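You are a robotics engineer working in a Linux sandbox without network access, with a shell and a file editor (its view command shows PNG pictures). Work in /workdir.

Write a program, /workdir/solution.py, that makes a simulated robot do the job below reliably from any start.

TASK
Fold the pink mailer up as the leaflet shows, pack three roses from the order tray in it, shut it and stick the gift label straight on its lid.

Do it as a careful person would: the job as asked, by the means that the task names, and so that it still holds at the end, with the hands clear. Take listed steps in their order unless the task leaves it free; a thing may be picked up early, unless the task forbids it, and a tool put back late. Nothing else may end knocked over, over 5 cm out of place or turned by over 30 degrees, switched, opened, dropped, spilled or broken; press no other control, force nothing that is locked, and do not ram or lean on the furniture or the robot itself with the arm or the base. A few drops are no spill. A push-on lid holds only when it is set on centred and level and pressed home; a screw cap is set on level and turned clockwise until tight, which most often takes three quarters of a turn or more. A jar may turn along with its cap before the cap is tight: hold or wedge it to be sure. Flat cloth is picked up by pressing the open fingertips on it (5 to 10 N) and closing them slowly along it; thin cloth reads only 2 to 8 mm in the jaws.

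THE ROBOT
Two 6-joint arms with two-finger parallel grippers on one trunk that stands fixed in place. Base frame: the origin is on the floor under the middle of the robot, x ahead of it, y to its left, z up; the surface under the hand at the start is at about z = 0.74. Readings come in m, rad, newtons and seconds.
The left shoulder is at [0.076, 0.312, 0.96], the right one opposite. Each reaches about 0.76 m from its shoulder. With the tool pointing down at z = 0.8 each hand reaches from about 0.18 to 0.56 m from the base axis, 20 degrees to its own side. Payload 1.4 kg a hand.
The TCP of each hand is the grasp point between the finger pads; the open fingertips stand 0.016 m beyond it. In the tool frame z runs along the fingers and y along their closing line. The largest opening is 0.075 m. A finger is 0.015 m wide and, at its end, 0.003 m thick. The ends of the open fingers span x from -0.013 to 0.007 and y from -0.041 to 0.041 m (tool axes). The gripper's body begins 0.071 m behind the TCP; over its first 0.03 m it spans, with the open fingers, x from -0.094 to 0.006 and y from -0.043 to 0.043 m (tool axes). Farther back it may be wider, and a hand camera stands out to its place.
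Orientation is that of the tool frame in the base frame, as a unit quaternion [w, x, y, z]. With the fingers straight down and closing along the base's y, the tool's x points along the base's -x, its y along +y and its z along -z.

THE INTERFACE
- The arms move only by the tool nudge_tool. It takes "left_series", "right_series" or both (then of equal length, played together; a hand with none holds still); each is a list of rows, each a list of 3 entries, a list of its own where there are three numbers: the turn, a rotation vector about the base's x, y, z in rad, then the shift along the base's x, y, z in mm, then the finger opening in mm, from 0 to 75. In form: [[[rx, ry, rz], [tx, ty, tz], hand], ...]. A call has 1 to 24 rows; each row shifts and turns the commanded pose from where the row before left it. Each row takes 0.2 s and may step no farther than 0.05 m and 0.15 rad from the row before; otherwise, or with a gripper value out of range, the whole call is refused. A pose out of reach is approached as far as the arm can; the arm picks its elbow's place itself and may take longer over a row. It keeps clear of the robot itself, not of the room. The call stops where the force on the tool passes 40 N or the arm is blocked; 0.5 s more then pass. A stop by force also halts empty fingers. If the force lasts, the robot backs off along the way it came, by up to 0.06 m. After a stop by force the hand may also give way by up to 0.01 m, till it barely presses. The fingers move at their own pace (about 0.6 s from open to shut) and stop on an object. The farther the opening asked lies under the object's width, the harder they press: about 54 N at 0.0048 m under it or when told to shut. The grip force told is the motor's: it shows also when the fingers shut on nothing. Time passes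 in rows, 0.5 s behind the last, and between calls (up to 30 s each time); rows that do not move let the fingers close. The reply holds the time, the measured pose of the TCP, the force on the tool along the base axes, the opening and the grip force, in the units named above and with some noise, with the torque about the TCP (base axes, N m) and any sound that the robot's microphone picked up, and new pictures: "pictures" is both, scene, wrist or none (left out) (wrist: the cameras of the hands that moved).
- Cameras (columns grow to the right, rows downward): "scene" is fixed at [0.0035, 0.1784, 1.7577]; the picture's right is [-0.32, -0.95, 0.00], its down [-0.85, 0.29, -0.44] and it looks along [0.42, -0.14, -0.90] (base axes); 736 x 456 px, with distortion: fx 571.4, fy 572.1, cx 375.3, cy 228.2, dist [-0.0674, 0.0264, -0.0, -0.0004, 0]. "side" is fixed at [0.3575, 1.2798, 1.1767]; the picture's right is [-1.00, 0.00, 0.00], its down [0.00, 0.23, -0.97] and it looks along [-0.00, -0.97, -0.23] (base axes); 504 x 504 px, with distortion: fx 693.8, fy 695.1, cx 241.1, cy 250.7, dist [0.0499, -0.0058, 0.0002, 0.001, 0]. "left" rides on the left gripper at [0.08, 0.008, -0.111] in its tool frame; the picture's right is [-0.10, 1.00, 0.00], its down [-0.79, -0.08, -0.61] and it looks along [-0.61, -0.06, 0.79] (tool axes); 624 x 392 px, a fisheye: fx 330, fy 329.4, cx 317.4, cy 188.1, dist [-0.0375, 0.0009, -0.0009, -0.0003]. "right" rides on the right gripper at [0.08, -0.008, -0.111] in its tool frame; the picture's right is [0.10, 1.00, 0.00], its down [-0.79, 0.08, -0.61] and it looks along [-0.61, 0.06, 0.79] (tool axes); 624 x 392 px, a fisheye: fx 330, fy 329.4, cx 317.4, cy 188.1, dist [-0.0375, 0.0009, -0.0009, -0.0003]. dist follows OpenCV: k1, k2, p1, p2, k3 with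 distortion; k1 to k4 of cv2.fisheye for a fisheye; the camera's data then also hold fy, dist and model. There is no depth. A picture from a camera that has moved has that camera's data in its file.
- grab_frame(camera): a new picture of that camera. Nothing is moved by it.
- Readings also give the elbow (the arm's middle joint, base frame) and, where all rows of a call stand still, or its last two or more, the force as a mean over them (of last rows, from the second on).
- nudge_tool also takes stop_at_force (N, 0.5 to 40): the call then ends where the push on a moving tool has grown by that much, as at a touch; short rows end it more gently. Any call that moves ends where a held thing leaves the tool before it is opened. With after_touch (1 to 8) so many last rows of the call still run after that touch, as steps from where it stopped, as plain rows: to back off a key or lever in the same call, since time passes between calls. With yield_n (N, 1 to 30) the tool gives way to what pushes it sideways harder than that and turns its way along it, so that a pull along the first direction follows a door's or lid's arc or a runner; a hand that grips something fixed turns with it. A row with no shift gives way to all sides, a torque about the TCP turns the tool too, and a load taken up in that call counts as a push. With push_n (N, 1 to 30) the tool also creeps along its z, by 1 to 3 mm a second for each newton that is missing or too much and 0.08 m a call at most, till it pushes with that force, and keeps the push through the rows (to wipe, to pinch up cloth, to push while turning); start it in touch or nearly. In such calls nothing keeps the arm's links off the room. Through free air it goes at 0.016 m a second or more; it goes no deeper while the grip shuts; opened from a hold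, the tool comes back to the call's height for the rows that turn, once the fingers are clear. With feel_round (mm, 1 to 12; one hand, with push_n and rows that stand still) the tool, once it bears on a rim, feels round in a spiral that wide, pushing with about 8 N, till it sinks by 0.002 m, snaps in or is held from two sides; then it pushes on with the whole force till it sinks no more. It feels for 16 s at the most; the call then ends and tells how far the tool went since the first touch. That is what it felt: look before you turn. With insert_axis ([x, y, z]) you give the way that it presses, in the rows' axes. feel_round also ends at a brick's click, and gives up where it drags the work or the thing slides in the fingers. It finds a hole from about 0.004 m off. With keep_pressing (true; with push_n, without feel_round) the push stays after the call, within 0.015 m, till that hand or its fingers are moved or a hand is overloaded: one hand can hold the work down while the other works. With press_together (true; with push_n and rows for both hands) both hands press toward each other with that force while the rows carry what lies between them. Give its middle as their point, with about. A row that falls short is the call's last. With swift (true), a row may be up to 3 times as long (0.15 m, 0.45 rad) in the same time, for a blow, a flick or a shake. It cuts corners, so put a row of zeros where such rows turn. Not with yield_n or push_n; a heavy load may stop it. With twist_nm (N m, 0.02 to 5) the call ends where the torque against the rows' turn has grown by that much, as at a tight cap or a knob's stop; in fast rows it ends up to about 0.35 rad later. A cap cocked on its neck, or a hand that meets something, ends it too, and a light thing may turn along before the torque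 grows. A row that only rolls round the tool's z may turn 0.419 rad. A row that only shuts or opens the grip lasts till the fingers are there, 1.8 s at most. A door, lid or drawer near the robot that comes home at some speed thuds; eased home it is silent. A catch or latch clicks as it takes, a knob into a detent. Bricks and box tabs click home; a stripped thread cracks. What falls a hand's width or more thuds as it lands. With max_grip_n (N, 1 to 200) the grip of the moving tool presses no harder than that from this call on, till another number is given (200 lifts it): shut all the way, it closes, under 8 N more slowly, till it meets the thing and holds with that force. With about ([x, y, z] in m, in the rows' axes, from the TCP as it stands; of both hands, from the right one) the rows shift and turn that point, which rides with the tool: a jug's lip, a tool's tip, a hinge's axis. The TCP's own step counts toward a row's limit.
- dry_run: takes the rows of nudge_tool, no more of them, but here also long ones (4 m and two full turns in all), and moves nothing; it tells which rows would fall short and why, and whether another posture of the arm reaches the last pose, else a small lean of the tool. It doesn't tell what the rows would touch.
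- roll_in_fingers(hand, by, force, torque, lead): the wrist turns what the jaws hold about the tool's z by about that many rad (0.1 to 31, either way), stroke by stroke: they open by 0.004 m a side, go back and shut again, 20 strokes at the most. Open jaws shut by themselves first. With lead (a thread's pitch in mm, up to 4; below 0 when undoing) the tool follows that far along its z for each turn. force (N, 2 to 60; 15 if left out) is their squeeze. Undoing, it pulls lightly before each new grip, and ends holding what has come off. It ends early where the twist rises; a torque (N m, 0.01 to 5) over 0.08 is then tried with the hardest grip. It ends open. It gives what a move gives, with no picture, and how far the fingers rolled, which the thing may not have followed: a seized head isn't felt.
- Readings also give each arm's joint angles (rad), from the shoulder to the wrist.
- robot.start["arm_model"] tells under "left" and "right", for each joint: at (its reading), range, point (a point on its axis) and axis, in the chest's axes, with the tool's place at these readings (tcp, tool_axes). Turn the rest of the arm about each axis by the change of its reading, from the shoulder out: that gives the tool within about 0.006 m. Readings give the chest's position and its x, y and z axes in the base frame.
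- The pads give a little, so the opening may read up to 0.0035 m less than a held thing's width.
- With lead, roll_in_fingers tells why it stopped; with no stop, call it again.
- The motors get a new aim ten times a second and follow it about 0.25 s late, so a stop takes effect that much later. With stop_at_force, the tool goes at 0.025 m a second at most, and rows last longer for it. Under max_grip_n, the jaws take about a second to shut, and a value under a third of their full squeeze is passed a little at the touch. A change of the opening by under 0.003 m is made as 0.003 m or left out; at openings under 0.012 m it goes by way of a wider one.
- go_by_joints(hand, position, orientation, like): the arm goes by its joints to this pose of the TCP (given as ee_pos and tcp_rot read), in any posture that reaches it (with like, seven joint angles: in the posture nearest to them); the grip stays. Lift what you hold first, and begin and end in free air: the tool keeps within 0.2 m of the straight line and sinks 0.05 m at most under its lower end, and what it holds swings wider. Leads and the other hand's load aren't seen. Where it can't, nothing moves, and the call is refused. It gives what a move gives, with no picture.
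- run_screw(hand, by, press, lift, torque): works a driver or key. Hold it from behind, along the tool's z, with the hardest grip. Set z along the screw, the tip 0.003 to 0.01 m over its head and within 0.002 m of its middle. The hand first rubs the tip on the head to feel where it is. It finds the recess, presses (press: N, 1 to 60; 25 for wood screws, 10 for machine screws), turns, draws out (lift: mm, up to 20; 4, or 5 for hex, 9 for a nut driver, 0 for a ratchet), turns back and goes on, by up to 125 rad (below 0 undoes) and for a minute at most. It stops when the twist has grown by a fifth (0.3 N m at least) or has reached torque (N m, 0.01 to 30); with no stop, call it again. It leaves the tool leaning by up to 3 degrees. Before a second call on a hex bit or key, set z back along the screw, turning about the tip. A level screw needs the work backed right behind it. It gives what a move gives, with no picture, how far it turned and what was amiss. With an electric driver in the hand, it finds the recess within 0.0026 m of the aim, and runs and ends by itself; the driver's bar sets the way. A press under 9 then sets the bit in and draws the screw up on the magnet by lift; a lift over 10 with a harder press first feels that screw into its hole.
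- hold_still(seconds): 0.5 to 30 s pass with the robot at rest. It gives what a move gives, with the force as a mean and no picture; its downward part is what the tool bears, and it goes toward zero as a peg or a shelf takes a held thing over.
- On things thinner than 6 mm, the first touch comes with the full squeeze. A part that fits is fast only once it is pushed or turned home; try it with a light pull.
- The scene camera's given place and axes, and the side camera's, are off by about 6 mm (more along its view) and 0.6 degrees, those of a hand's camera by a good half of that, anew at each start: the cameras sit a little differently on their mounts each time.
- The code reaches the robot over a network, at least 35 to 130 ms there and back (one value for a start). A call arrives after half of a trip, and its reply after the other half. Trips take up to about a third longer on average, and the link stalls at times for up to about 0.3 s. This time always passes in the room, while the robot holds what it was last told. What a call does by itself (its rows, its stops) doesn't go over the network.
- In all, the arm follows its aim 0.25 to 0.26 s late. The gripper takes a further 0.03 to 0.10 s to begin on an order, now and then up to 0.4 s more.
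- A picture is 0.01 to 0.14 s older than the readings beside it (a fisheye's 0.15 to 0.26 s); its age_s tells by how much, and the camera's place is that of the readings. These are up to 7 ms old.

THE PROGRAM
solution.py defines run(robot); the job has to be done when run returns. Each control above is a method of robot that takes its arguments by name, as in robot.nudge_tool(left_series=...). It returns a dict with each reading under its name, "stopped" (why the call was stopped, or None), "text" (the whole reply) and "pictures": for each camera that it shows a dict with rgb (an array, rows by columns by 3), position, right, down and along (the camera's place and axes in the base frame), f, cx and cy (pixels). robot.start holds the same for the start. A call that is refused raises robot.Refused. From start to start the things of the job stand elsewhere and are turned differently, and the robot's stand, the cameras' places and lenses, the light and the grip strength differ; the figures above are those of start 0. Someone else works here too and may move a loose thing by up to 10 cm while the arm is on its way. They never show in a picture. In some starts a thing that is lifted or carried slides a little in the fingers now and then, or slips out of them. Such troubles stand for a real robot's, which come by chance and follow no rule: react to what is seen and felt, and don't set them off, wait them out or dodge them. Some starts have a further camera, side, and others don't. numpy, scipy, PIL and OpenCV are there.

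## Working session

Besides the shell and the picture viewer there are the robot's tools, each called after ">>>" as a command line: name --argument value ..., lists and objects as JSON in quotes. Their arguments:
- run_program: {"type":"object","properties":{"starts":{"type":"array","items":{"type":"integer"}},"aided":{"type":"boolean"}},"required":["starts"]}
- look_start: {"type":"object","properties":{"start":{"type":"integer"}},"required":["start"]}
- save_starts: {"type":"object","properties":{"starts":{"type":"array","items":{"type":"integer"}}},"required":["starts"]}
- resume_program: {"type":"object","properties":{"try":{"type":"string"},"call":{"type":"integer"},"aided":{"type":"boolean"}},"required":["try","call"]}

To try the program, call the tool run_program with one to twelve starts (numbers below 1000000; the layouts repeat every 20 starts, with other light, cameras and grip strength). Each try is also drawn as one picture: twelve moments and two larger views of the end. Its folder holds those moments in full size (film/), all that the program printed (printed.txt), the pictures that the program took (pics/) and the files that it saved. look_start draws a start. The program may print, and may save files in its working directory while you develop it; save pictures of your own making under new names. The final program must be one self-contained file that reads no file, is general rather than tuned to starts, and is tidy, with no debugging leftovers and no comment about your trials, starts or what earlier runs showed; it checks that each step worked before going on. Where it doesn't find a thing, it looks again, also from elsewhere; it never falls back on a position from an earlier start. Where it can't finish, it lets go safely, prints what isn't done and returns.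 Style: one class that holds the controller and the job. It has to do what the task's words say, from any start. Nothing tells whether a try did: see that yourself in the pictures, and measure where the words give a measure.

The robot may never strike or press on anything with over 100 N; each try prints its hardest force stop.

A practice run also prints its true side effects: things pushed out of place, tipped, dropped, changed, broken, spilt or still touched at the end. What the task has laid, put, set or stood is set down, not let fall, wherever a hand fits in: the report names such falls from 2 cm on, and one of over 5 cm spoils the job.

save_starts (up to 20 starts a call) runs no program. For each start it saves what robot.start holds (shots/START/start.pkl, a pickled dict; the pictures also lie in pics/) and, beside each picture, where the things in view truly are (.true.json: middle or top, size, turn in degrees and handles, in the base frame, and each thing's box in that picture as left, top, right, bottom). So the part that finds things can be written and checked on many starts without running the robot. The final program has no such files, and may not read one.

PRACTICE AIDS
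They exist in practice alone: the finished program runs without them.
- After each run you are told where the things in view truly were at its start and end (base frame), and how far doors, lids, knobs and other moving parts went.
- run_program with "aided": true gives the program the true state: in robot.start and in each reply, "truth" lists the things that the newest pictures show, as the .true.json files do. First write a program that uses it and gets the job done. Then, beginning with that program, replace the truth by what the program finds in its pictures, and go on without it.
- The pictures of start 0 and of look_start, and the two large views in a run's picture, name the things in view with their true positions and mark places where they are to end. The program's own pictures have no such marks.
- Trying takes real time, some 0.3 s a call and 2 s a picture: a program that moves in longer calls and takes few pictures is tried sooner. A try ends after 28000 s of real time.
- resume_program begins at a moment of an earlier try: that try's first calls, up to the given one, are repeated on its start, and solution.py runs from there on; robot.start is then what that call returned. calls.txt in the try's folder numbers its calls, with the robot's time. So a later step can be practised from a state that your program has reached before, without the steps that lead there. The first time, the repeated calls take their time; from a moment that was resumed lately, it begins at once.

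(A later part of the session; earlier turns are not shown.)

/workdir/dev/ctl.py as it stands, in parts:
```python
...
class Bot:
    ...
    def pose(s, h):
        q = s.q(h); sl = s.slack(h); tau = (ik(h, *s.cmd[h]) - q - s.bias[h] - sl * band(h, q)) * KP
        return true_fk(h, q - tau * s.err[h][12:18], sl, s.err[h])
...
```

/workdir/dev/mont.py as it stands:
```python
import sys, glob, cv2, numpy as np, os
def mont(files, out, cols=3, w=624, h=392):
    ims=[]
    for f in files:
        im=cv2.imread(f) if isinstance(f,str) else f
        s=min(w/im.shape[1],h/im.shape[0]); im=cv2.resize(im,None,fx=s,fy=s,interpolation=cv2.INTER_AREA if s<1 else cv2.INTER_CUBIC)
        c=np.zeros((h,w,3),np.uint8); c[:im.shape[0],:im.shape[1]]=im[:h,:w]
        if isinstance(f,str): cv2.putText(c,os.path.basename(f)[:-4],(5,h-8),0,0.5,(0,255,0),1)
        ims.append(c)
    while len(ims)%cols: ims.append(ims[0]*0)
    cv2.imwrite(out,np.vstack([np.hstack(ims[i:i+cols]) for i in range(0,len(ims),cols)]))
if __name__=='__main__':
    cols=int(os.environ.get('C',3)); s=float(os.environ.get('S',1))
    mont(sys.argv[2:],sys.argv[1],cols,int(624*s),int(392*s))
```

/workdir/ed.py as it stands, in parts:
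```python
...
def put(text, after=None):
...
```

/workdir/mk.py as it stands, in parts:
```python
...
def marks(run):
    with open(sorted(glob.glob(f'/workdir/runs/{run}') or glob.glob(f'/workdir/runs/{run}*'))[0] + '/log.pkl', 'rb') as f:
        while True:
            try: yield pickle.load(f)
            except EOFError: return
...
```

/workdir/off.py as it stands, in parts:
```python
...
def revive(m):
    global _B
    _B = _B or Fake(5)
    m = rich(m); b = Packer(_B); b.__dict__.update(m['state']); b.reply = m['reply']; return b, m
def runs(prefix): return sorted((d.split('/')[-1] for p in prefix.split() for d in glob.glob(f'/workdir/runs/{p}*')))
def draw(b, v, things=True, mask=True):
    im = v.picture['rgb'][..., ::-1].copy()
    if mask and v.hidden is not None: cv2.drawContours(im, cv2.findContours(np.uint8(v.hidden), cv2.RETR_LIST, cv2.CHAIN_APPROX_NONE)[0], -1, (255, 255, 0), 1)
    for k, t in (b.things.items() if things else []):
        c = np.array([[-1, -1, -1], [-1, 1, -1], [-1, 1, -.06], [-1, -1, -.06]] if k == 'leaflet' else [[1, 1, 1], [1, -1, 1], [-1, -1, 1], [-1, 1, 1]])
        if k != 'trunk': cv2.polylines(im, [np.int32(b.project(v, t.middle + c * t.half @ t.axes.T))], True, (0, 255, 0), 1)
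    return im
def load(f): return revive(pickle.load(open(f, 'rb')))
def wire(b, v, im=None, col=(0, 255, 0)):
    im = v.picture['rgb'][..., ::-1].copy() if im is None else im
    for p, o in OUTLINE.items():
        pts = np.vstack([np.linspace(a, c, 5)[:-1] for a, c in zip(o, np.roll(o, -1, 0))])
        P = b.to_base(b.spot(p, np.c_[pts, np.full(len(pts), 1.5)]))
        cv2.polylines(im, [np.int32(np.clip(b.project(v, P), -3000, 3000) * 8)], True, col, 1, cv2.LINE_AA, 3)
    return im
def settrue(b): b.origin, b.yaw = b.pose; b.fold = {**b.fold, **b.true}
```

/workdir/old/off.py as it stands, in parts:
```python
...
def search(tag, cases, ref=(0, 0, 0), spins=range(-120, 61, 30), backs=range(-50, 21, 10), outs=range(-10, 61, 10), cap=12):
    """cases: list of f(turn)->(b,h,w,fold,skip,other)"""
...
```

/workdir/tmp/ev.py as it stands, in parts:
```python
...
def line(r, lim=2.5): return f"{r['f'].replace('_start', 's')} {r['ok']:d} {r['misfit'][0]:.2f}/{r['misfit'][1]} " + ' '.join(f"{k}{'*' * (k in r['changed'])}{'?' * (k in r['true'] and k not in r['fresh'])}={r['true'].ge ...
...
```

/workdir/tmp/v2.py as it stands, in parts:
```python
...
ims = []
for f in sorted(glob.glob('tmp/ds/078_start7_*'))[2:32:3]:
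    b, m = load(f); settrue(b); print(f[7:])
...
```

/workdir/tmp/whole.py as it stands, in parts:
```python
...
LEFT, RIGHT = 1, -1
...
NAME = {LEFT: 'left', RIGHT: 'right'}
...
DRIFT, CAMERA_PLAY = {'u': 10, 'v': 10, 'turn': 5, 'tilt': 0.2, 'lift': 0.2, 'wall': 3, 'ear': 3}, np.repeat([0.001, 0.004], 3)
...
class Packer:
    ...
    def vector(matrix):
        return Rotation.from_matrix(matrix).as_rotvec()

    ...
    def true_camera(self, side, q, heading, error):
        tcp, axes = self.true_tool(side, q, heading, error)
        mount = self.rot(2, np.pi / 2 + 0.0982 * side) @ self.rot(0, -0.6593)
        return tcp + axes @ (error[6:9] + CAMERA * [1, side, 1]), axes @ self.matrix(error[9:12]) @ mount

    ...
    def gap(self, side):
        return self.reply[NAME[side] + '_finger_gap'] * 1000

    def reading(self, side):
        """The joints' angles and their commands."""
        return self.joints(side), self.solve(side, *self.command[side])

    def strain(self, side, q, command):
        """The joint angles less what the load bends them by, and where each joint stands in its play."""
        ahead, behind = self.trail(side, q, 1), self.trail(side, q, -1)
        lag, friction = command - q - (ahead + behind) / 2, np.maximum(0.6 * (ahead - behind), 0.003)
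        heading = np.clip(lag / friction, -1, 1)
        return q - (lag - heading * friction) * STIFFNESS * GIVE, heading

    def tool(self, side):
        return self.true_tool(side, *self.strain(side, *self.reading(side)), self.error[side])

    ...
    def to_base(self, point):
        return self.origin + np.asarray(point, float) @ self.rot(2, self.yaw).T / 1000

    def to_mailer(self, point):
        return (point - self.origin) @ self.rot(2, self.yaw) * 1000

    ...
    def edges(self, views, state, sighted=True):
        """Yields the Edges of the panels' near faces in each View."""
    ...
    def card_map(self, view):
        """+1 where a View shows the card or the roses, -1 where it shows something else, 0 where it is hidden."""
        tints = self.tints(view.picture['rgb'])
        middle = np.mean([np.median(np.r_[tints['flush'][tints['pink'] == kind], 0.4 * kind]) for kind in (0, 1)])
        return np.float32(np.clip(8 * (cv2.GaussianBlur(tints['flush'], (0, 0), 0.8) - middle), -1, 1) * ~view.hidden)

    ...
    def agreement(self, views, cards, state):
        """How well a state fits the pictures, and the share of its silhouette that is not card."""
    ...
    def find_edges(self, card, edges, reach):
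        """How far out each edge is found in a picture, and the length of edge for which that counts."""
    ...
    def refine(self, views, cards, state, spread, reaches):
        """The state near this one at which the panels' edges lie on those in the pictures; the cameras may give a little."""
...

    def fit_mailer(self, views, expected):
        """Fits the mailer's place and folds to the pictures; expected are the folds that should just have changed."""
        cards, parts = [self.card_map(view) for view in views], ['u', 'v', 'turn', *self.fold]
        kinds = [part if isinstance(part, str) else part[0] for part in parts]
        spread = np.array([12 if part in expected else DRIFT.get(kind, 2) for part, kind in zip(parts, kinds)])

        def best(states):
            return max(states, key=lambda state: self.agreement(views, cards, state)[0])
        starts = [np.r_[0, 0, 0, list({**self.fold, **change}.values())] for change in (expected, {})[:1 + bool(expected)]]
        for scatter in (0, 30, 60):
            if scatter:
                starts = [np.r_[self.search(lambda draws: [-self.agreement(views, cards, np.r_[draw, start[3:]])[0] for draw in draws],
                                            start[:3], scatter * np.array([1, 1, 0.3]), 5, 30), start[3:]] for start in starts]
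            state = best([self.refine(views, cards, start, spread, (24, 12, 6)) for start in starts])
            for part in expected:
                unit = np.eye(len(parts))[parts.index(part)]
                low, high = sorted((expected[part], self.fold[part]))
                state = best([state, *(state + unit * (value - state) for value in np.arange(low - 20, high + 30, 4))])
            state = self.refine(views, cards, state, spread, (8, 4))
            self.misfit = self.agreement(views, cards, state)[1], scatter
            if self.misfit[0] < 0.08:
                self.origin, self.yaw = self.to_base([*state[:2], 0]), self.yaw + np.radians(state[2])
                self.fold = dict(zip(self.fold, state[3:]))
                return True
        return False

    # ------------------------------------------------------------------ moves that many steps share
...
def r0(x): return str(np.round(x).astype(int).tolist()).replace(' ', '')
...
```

View /workdir/tmp/a.png

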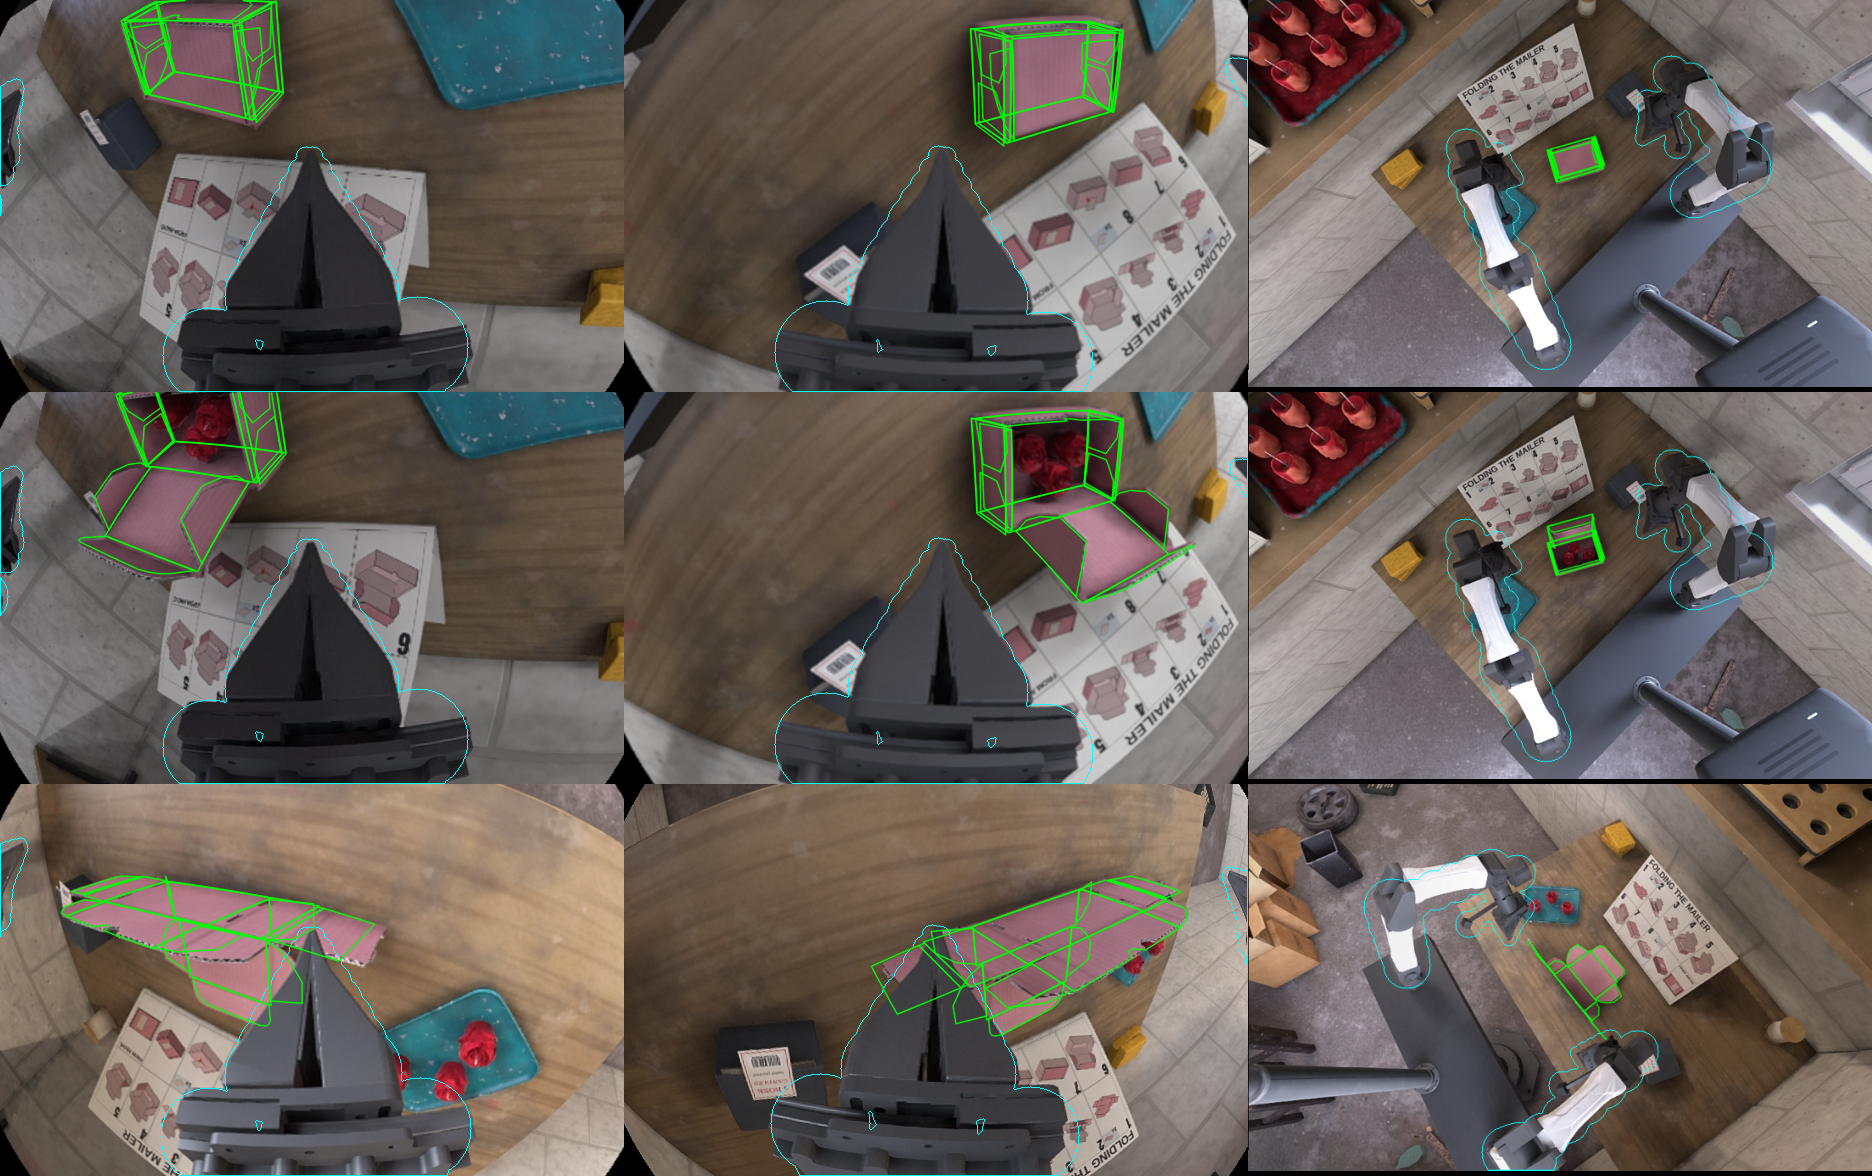

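```bash
cd /workdir && cat > tmp/e.py <<'EOF'
from ed import *
put('''
    def fit_mailer(self, views, expected):
        """Fits the mailer's place and folds to the pictures; expected are the folds that should just have changed."""
        cards, parts = [self.card_map(view) for view in views], ['u', 'v', 'turn', *self.fold]
        kinds = [part if isinstance(part, str) else part[0] for part in parts]
        spread = np.array([12 if part in expected else DRIFT.get(kind, 2) for part, kind in zip(parts, kinds)])

        def best(states):
            return max(states, key=lambda state: self.agreement(views, cards, state)[0])
        starts = [np.r_[0, 0, 0, list({**self.fold, **change}.values())] for change in (expected, {})[:1 + bool(expected)]]
        for scatter in (0, 30, 60):
            if scatter:
                starts = [np.r_[self.search(lambda draws: [-self.agreement(views, cards, np.r_[draw, start[3:]])[0] for draw in draws],
                                            start[:3], scatter * np.array([1, 1, 0.3]), 5, 30), start[3:]] for start in starts]
            first = state = best([self.refine(views, cards, start, spread, (24, 12, 6, 4)) for start in starts])
            for number in map(parts.index, ('u', 'v', *expected)):
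                low, high = np.sort([start[number] for start in starts])[[0, -1]] + (number < 2) * state[number]
                state = best([state, *(np.r_[state[:number], value, state[number + 1:]] for value in np.arange(low - 24, high + 30, 4))])
            state = best([first, self.refine(views, cards, state, spread, (8, 4))])
            self.misfit = self.agreement(views, cards, state)[1], scatter
            if self.misfit[0] < 0.08:
                self.origin, self.yaw = self.to_base([*state[:2], 0]), self.yaw + np.radians(state[2])
                self.fold = dict(zip(self.fold, state[3:]))
                return True
        return False
''')
EOF
PYTHONPATH=. python3 tmp/e.py; ./py tmp/ev.py -v 078s7_635 078s7_598 075s12_244 076s12_212 2>&1 | cut -c1-300
cat > tmp/t1.py <<'EOF'
from off import *
for p in ('078_start7_635','078_start7_598','075_start12_244'):
    b, m = load(glob.glob(f'tmp/ds/{p}*')[0]); V = m['views']; C = [b.card_map(v) for v in V]
    print('prior', b.to_mailer(b.pose[0]), np.degrees(b.pose[1]-b.yaw))
    b.fit_mailer(V, m['changed']); print(b.agreement(V, C, np.r_[0,0,0,list(b.fold.values())]))
    settrue(b); s = np.r_[0,0,0,list(b.fold.values())]
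    t=time.time(); print(b.agreement(V, C, s), time.time()-t)
    b.fit_mailer(V, {}); print('from true', b.to_mailer(b.pose[0]), b.agreement(V, C, np.r_[0,0,0,list(b.fold.values())]))
EOF
./py tmp/t1.py
```

```text
078s7_635_shut_mailer 1 0.04/0 rfe=90+4 lfe=90+4 tk?=88-5 u=0+5 [-0.7  0.8 -0.5  4.6  3.8 -3.   0.5 -0.7  0.5 -0.6 -4.3 -3.8  0.2 -0.1 -0.1 -1.  -3.1  0.4]
078s7_598_shut_mailer 1 0.03/0 rfe=90+5 lfe=90+5 u=0+6 [-1.2  0.8 -1.1  5.6  5.1 -5.1  0.9 -0.7  0.2 -0.4 -3.7 -5.4  0.3 -0.1  0.  -1.3 -4.8  0.6]
075s12_244_tip_over 1 0.04/0 rwt=1+3 rbe?=-23-13 row=0-3 lfe=0-4 lbe=-2-18 v=0-15 [ 0.2  0.1  0.2  1.   3.8  0.9 -0.1  0.1 -0.2  1.8 -1.9 -1.1 -0.1 -0.2  0.  -3.6 -0.1  1.5]
076s12_212_tip_over 1 0.03/0 rbe?=-28-6 row=0-3 lfe=0-3 lbe=-3-17 v=0-14 [ 0.3  0.   0.2  1.8  0.2  0.6 -0.3  0.1 -0.2  2.1  0.2  0.1 -0.  -0.1  0.  -2.5  0.2  1.9]
prior [-0.3 -0.1  0. ] -0.24643068681845584
(np.float64(45.79115763126548), np.float64(0.04757277134301216))
(np.float64(49.74850937208616), np.float64(0.04166382343087547)) 0.005265712738037109
from true [-7.9  0.9  0. ] (np.float64(45.80456796681233), np.float64(0.04747346182309055))
prior [-1.6  0.7  0. ] 0.671363598184165
(np.float64(73.36614787355614), np.float64(0.03433483147445213))
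(np.float64(78.01113321711156), np.float64(0.03028033967780376)) 0.005144834518432617
from true [-5.5 -0.3  0. ] (np.float64(73.29836377110655), np.float64(0.03513112661789484))
prior [-1.5  3.   0. ] 1.7857379378616163
(np.float64(71.92501609056075), np.float64(0.03207705401803385))
(np.float64(66.26186641077496), np.float64(0.047409945552317735)) 0.0060253143310546875
from true [-1.2 13.5  0. ] (np.float64(72.10824048772396), np.float64(0.034316666100078594))
```

```bash
cd /workdir && cat > tmp/t1.py <<'EOF'
from off import *
ims=[]
for p in ('078_start7_635','075_start12_244'):
    b, m = load(glob.glob(f'tmp/ds/{p}*')[0]); V = m['views']; C = [b.card_map(v) for v in V]
    settrue(b); s = np.r_[0,0,0,list(b.fold.values())]
    for v,c,e in zip(V,C,b.edges(V,s)):
        im = cv2.cvtColor(np.uint8(127+100*c), cv2.COLOR_GRAY2BGR); off, L = b.find_edges(c,e,24)
        im = wire(b,v,im)
        for p_,o,d,l in zip(e.pixels,e.outward,off,L):
            if l>0: cv2.line(im,np.int32(p_),np.int32(p_+o*d),(0,0,255),1)
        ims.append(im)
mont(ims,'tmp/a.png',3,624,392)
EOF
./py tmp/t1.py
```

```text
(no output)
```

View /workdir/tmp/a.png

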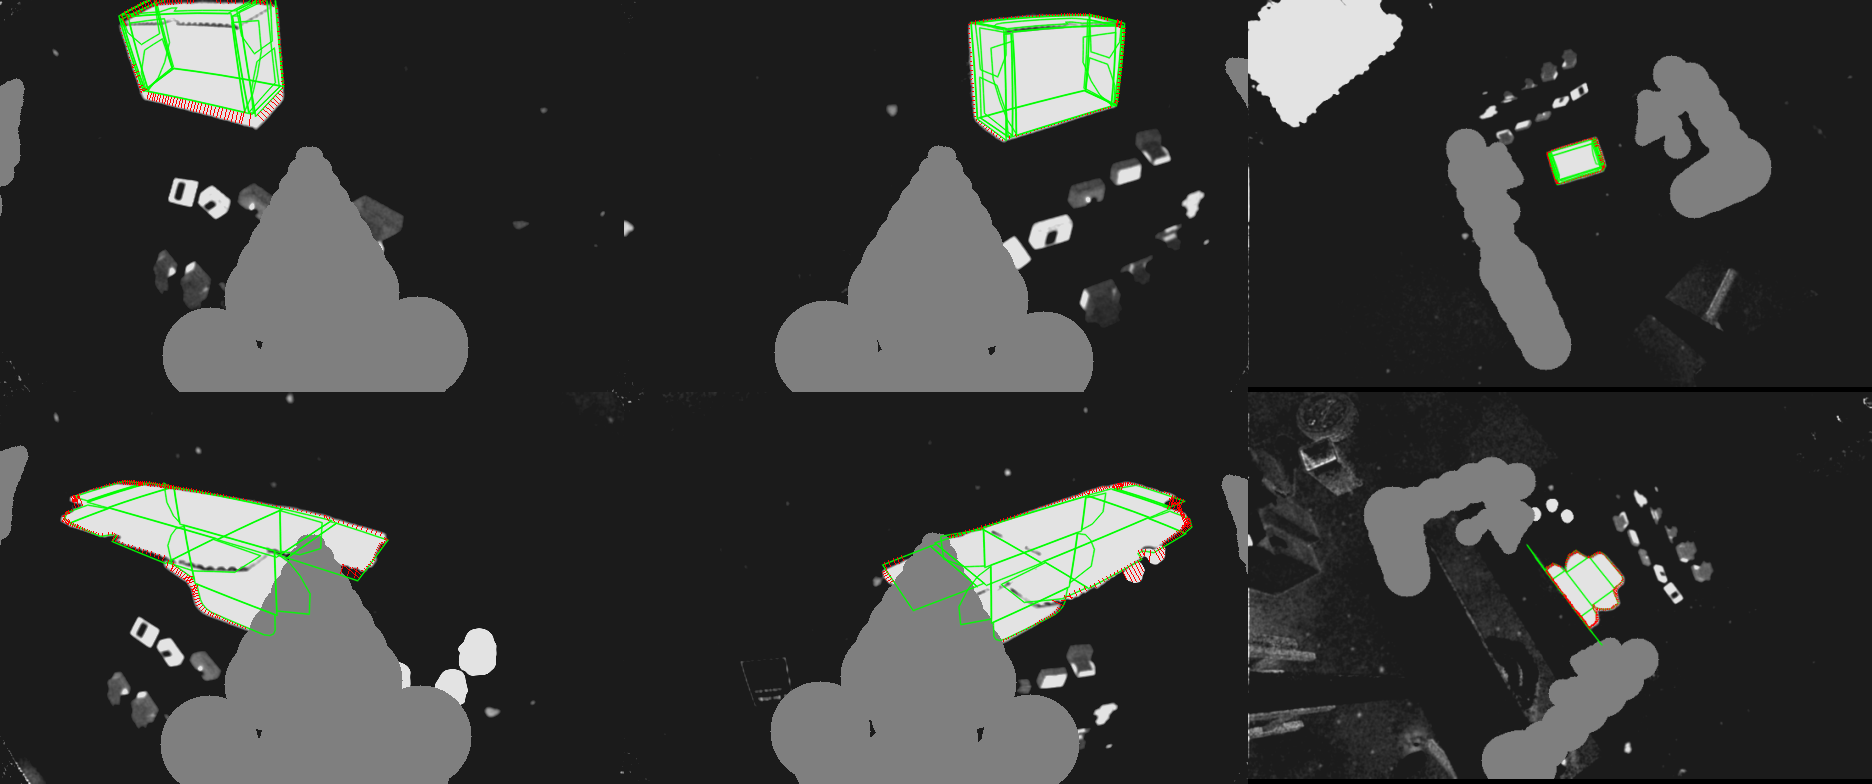

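```bash
cd /workdir && cat > tmp/t1.py <<'EOF'
from off import *
np.set_printoptions(precision=3)
for f in sorted(glob.glob('tmp/ds/078_start7_*'))[-14:]:
    b, m = load(f); V = m['views']; C = [b.card_map(v) for v in V]; settrue(b); s = np.r_[0,0,0,list(b.fold.values())]
    for v, c in zip(V[:2], C):
        side = min(NAME, key=lambda h: np.linalg.norm(b.tool(h)[0]-v.position))
        if side==RIGHT: continue
        import off; off.CAMERA_PLAY[:] = np.repeat([1e-5,.03],3)
        b.refine([v],[c],s,np.full(len(s),1e-3),(24,12,6,4))
        q,cm = b.reading(side); qq,h = b.strain(side,q,cm)
        print(f[18:-4], 'q',q.round(2),'lag',r0(1000*(cm-q)),'give',r0(1000*(qq-q)),'h',h.round(1),'cam',r0(1000*b.last_score[3:]@v.axes))
print(b.error[LEFT])
EOF
./py tmp/t1.py
```

```text
497_bend_wing q [-0.2   0.64  1.22  1.18 -0.49  0.2 ] lag [8,25,-45,37,20,14] give [0,0,1,0,0,0] h [ 0.8  1.  -1.   1.   1.   1. ] cam [1,2,-6]
508_pinch_wing q [-0.21  0.67  1.16  1.22 -0.49  0.18] lag [-4,-19,-25,12,20,-8] give [0,0,0,0,0,0] h [-0.9 -0.5 -0.  -0.9  1.  -0.4] cam [0,5,-1]
521_hand_over q [-0.79  0.56  2.   -0.08  0.3   0.49] lag [1,66,41,102,-3,3] give [0,-2,-1,-4,0,0] h [-0.5  1.   1.   1.  -0.5  0.4] cam [-1,14,-1]
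531_make_room q [-0.83  0.61  1.89  0.07  0.41  0.69] lag [13,40,6,110,-31,-1] give [0,-1,0,-4,1,0] h [ 1.   1.   0.8  1.  -1.   0. ] cam [-11,10,3]
546_bend_tuck q [-0.83  0.61  1.89  0.08  0.41  0.7 ] lag [10,40,8,107,-26,-15] give [0,-1,0,-4,1,0] h [ 0.8  1.   0.9  1.  -1.  -1. ] cam [-13,16,5]
556_make_room q [-0.82  0.58  1.97 -0.05  0.3   0.51] lag [12,65,13,120,-24,-17] give [0,-2,0,-5,1,0] h [ 1.  1.  1.  1. -1. -1.] cam [-1,14,3]
570_bend_wing q [-0.82  0.58  1.97 -0.05  0.3   0.51] lag [12,63,15,118,-23,-12] give [0,-2,0,-5,1,0] h [ 1.   1.   1.   1.  -1.  -0.9] cam [-4,16,0]
581_pinch_wing q [-0.81  0.58  1.97 -0.05  0.3   0.51] lag [9,62,16,118,-24,-14] give [0,-2,0,-5,1,0] h [ 0.6  1.   1.   1.  -1.  -1. ] cam [-5,14,3]
591_make_room q [-0.83  0.8   1.58  0.05  0.15  0.26] lag [16,82,17,117,-23,-21] give [0,-2,-1,-5,1,0] h [ 1.  1.  1.  1. -1. -1.] cam [-7,16,0]
598_shut_mailer q [-0.39  0.97  0.61  1.19 -0.49  0.06] lag [8,50,-87,49,-9,-12] give [0,-1,1,-1,0,0] h [ 0.6  1.  -1.   1.  -0.6 -0.8] cam [24,-8,2]
608_shut_mailer q [-0.54  1.02  1.18  0.54 -0.55  1.44] lag [3,101,32,107,164,-25] give [0,-3,-2,-4,-7,1] h [-0.1  1.   1.   1.   1.  -1. ] cam [-9,6,1]
618_lower_lid q [-0.54  1.02  1.18  0.54 -0.55  1.44] lag [3,101,31,107,164,-25] give [0,-3,-2,-4,-7,1] h [-0.1  1.   1.   1.   1.  -1. ] cam [-10,4,-1]
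628_shut_lid q [-0.54  1.02  1.18  0.53 -0.55  1.44] lag [3,101,29,113,166,-25] give [0,-3,-2,-4,-7,1] h [-0.1  1.   1.   1.   1.  -1. ] cam [-19,-15,-11]
635_shut_mailer q [-0.39  1.02  0.54  1.29 -0.49  0.09] lag [8,42,-72,43,20,-6] give [0,0,0,0,0,0] h [ 0.7  1.  -1.   1.   1.  -0.3] cam [37,4,-12]
[-0.004  0.011  0.003  0.071  0.041  0.011  0.     0.002  0.003 -0.008 -0.001 -0.001  0.     0.     0.002  0.01   0.012 -0.    -0.004 -0.002 -0.001 -0.002 -0.    -0.002  0.001  0.002 -0.005 -0.001
 -0.003 -0.001  0.004 -0.002 -0.004 -0.002 -0.02 ]
```

```bash
cd /workdir && cat > tmp/t1.py <<'EOF'
from off import *
import off
np.set_printoptions(precision=3)
off.CAMERA_PLAY[:] = np.repeat([1e-5,.03],3)
R=[]
for f in sorted(glob.glob('tmp/ds/07[68]_start*')):
    if 'tip_over' in f: continue
    b, m = load(f); V = m['views']; settrue(b); s = np.r_[0,0,0,list(b.fold.values())]
    for v in V[:1]:
        side = min(NAME, key=lambda h: np.linalg.norm(b.tool(h)[0]-v.position))
        b.refine([v],[b.card_map(v)],s,np.full(len(s),1e-3),(24,6))
        q,cm = b.reading(side); qq,h = b.strain(side,q,cm); cam=1000*b.last_score[3:]@v.axes
        p,A = b.true_camera(side,q,0,np.zeros(35)); P=v.picture; G=np.transpose([P['right'],P['down'],P['along']])
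        p2,A2 = b.true_camera(side,qq,h,b.error[side])
        R.append((q[2],*cam))
        if np.abs(cam[:2]).max()>13: print(f[7:-4], side,'q',q.round(2),'cam',r0(cam),'pic vs later reading',r0(1000*b.vector(A.T@G)),'view vs later',r0(1000*b.vector(A2.T@v.axes)))
R=np.array(R)
for a in np.arange(.4,2.2,.2): k=(R[:,0]>a)&(R[:,0]<a+.2); k.any() and print(round(a,1),k.sum(),R[k,1:].mean(0),R[k,1:].std(0))
EOF
./py tmp/t1.py
```

```text
078_start17_363_roll_side_wall -1 q [ 0.11  0.49  1.52  1.03  0.43 -0.42] cam [-3,-40,8] pic vs later reading [3,-2,0] view vs later [2,-1,0]
078_start2_296_make_room 1 q [-0.43  0.42  1.57  0.96 -0.43  0.61] cam [0,18,-41] pic vs later reading [-1,0,0] view vs later [0,0,0]
078_start7_598_shut_mailer 1 q [-0.39  0.97  0.61  1.19 -0.49  0.06] cam [24,-8,3] pic vs later reading [2,0,1] view vs later [0,0,0]
078_start7_635_shut_mailer 1 q [-0.39  1.02  0.54  1.29 -0.49  0.09] cam [35,3,-9] pic vs later reading [3,1,-2] view vs later [0,0,0]
0.4 2 [16.57   1.984 -5.73 ] [18.713  0.722  2.974]
0.6 3 [ 4.441 -3.043  1.352] [13.741  4.458  5.613]
0.8 2 [-6.977  1.145 -4.511] [1.027 1.314 6.074]
1.0 5 [ 0.663  2.271 -1.855] [3.648 1.542 4.072]
1.2 17 [-2.128  2.808 -4.367] [3.297 3.541 4.747]
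1.4 70 [-0.741  0.667 -2.329] [3.225 5.95  6.326]
1.6 91 [ 1.092  0.602 -1.737] [3.509 2.753 5.768]
1.8 64 [ 0.636  2.618 -1.565] [2.817 2.812 3.79 ]
2.0 53 [ 1.639 -0.082 -1.166] [2.814 2.326 5.628]
```

```bash
cd /workdir && cat > tmp/t1.py <<'EOF'
from off import *
import off
np.set_printoptions(precision=3)
off.CAMERA_PLAY[:] = np.repeat([.02,.05],3)
ims=[]
for f in [glob.glob(f'tmp/ds/078_start7_{n}*')[0] for n in (598,635)]:
    b, m = load(f); V = m['views']; settrue(b); s = np.r_[0,0,0,list(b.fold.values())]
    print(b.origin, b.gauge, b.true)
    for v in V[:2]:
        side = min(NAME, key=lambda h: np.linalg.norm(b.tool(h)[0]-v.position))
        b.refine([v],[b.card_map(v)],s,np.full(len(s),1e-3),(24,12,6,4))
        q,cm = b.reading(side); qq,h = b.strain(side,q,cm)
        p,A = b.true_camera(side,q,0,np.zeros(35)); P=v.picture
        print(side,r0(1000*b.last_score), r0(1000*(p-P['position'])), r0(1000*(v.position-p)), P['age_s'], q)
        ims.append(cv2.resize(wire(b,v)[:200,50:350] if side==LEFT else wire(b,v)[:200,280:580],None,fx=2,fy=2))
mont(ims,'tmp/a.png',2,600,400)
EOF
./py tmp/t1.py
```

```text
[ 0.422 -0.166  0.74 ] (np.complex128(-0.013588954171060763-0.000820800783450884j), np.float64(0.008486422825285833)) {('outer', -1): 89.6, ('ear', 1, -1): 89.5, ('wall', 1): 89.4, ('top', -1): 79.8, ('ear', -1, -1): 89.5, ('wall', -1): np.float64(88.67234764065026), ('inner', -1): 99.4, ('wing', -1): 97.2, 'lid': np.float64(-10.414285679944651), ('outer', 1): 89.6, 'tilt': 0, 'lift': 0, ('ear', 1, 1): 89.5, ('inner', 1): 97.9, ('top', 1): 81.3, ('wing', 1): 96.9, ('ear', -1, 1): 89.5, 'tuck': 57.2}
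1 [-8,5,2,8,14,4] [0,0,0] [-9,2,-2] 0.17 [-0.394  0.97   0.609  1.189 -0.489  0.058]
-1 [-3,0,1,5,-2,-1] [0,-1,0] [-6,5,-4] 0.239 [-0.511  0.052  2.023  1.037  0.449 -0.201]
[ 0.424 -0.167  0.74 ] (np.complex128(-0.013588954171060763-0.000820800783450884j), np.float64(0.008486422825285833)) {('outer', -1): 89.6, ('ear', 1, -1): 89.5, ('wall', 1): np.float64(91.0063052982268), ('top', -1): 79.8, ('ear', -1, -1): 89.5, ('wall', -1): np.float64(88.43804073948526), ('inner', -1): 99.4, ('wing', -1): 97.2, 'lid': np.float64(91.56236553088829), ('outer', 1): 89.6, 'tilt': 0, 'lift': 0, ('ear', 1, 1): 89.5, ('inner', 1): 97.9, ('top', 1): 81.3, ('wing', 1): 96.9, ('ear', -1, 1): 89.7, 'tuck': 88.1}
1 [-13,8,0,-2,6,11] [0,0,0] [-8,1,-2] 0.187 [-0.391  1.025  0.541  1.293 -0.491  0.087]
-1 [-4,-2,0,7,-10,4] [0,-2,0] [-5,5,-5] 0.253 [-0.506  0.079  1.998  1.044  0.447 -0.183]
```

View /workdir/tmp/a.png

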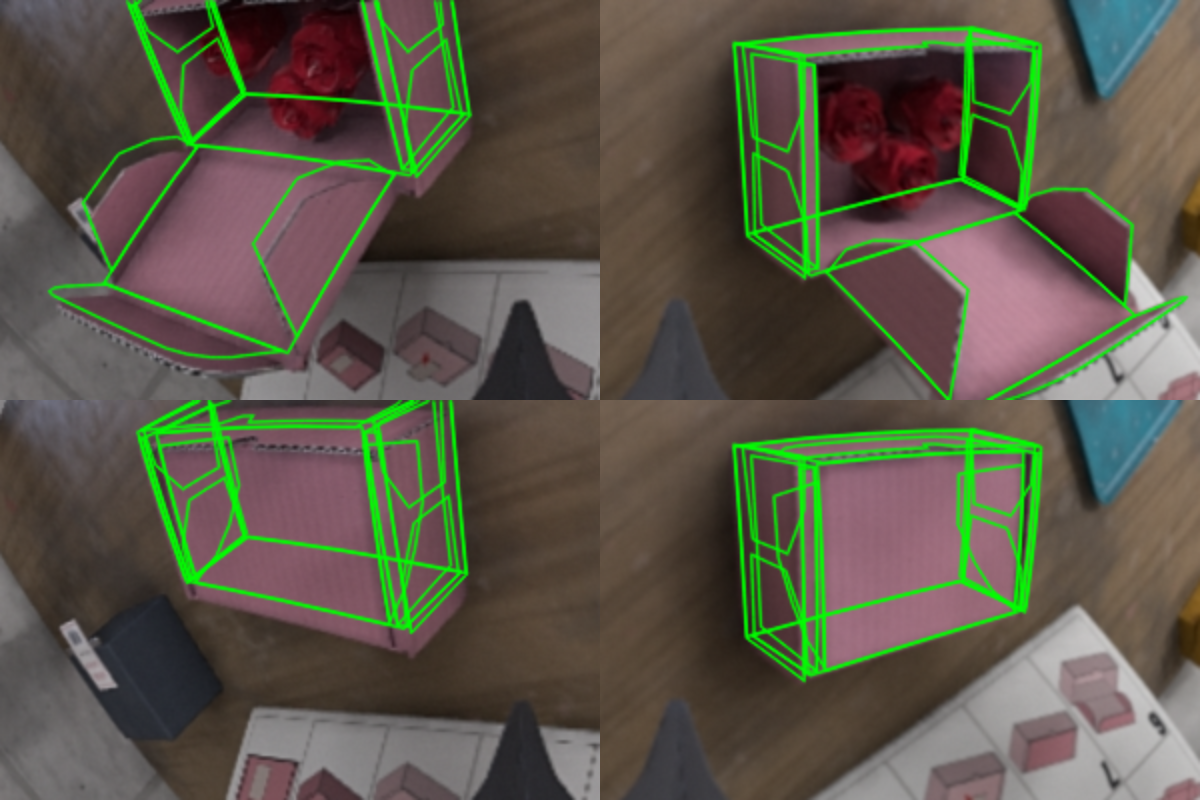

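```bash
cd /workdir && cat > tmp/t2.py <<'EOF'
from off import *
import os
os.makedirs('tmp/lab',exist_ok=True)
ims=[]
for run in runs('076_start5 076_start9 078_start0 078_start2 078_start7 078_start13'):
    k=0
    for m in marks(run):
        if m['tag']=='at' and m['who']=='stick_label':
            m['state'].pop('rests',0); pickle.dump(m,open(f'tmp/lab/{run}_{k}.pkl','wb')); k+=1
            b,m=revive(m); ims.append(draw(b,m['view'],False))
            print(run,k,b.gap(RIGHT),[(t['name'],t['centre'],t['yaw'],t['tilt']) for t in b.last_truth if 'label' in t['name'] and 'feeder' not in t['name']], np.degrees(b.yaw).round(1))
mont(ims,'tmp/a.png',4,468,294)
EOF
./py tmp/t2.py
```

```text
076_start5 1 0.3 [('gift label', [0.38, -0.057, 0.853], -98.0, 38)] -10.8
076_start5 2 0.0 [('gift label', [0.378, -0.054, 0.798], -98.0, 3)] -10.8
078_start0 1 0.3 [('gift label', [0.364, -0.216, 0.853], -105.0, 43)] -14.7
078_start0 2 0.0 [('gift label', [0.359, -0.212, 0.798], -103.0, 3)] -14.7
078_start13 1 0.3 [('gift label', [0.398, -0.16, 0.851], -116.0, 39)] -26.0
078_start13 2 0.0 [('gift label', [0.398, -0.159, 0.798], -115.0, 3)] -26.0
078_start2 1 0.3 [('gift label', [0.402, -0.124, 0.859], -106.0, 37)] -17.5
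078_start2 2 0.0 [('gift label', [0.399, -0.118, 0.798], -102.0, 3)] -17.5
078_start7 1 0.3 [('gift label', [0.429, -0.184, 0.853], -117.0, 47)] -26.8
078_start7 2 0.0 [('gift label', [0.429, -0.184, 0.798], -117.0, 3)] -26.8
```

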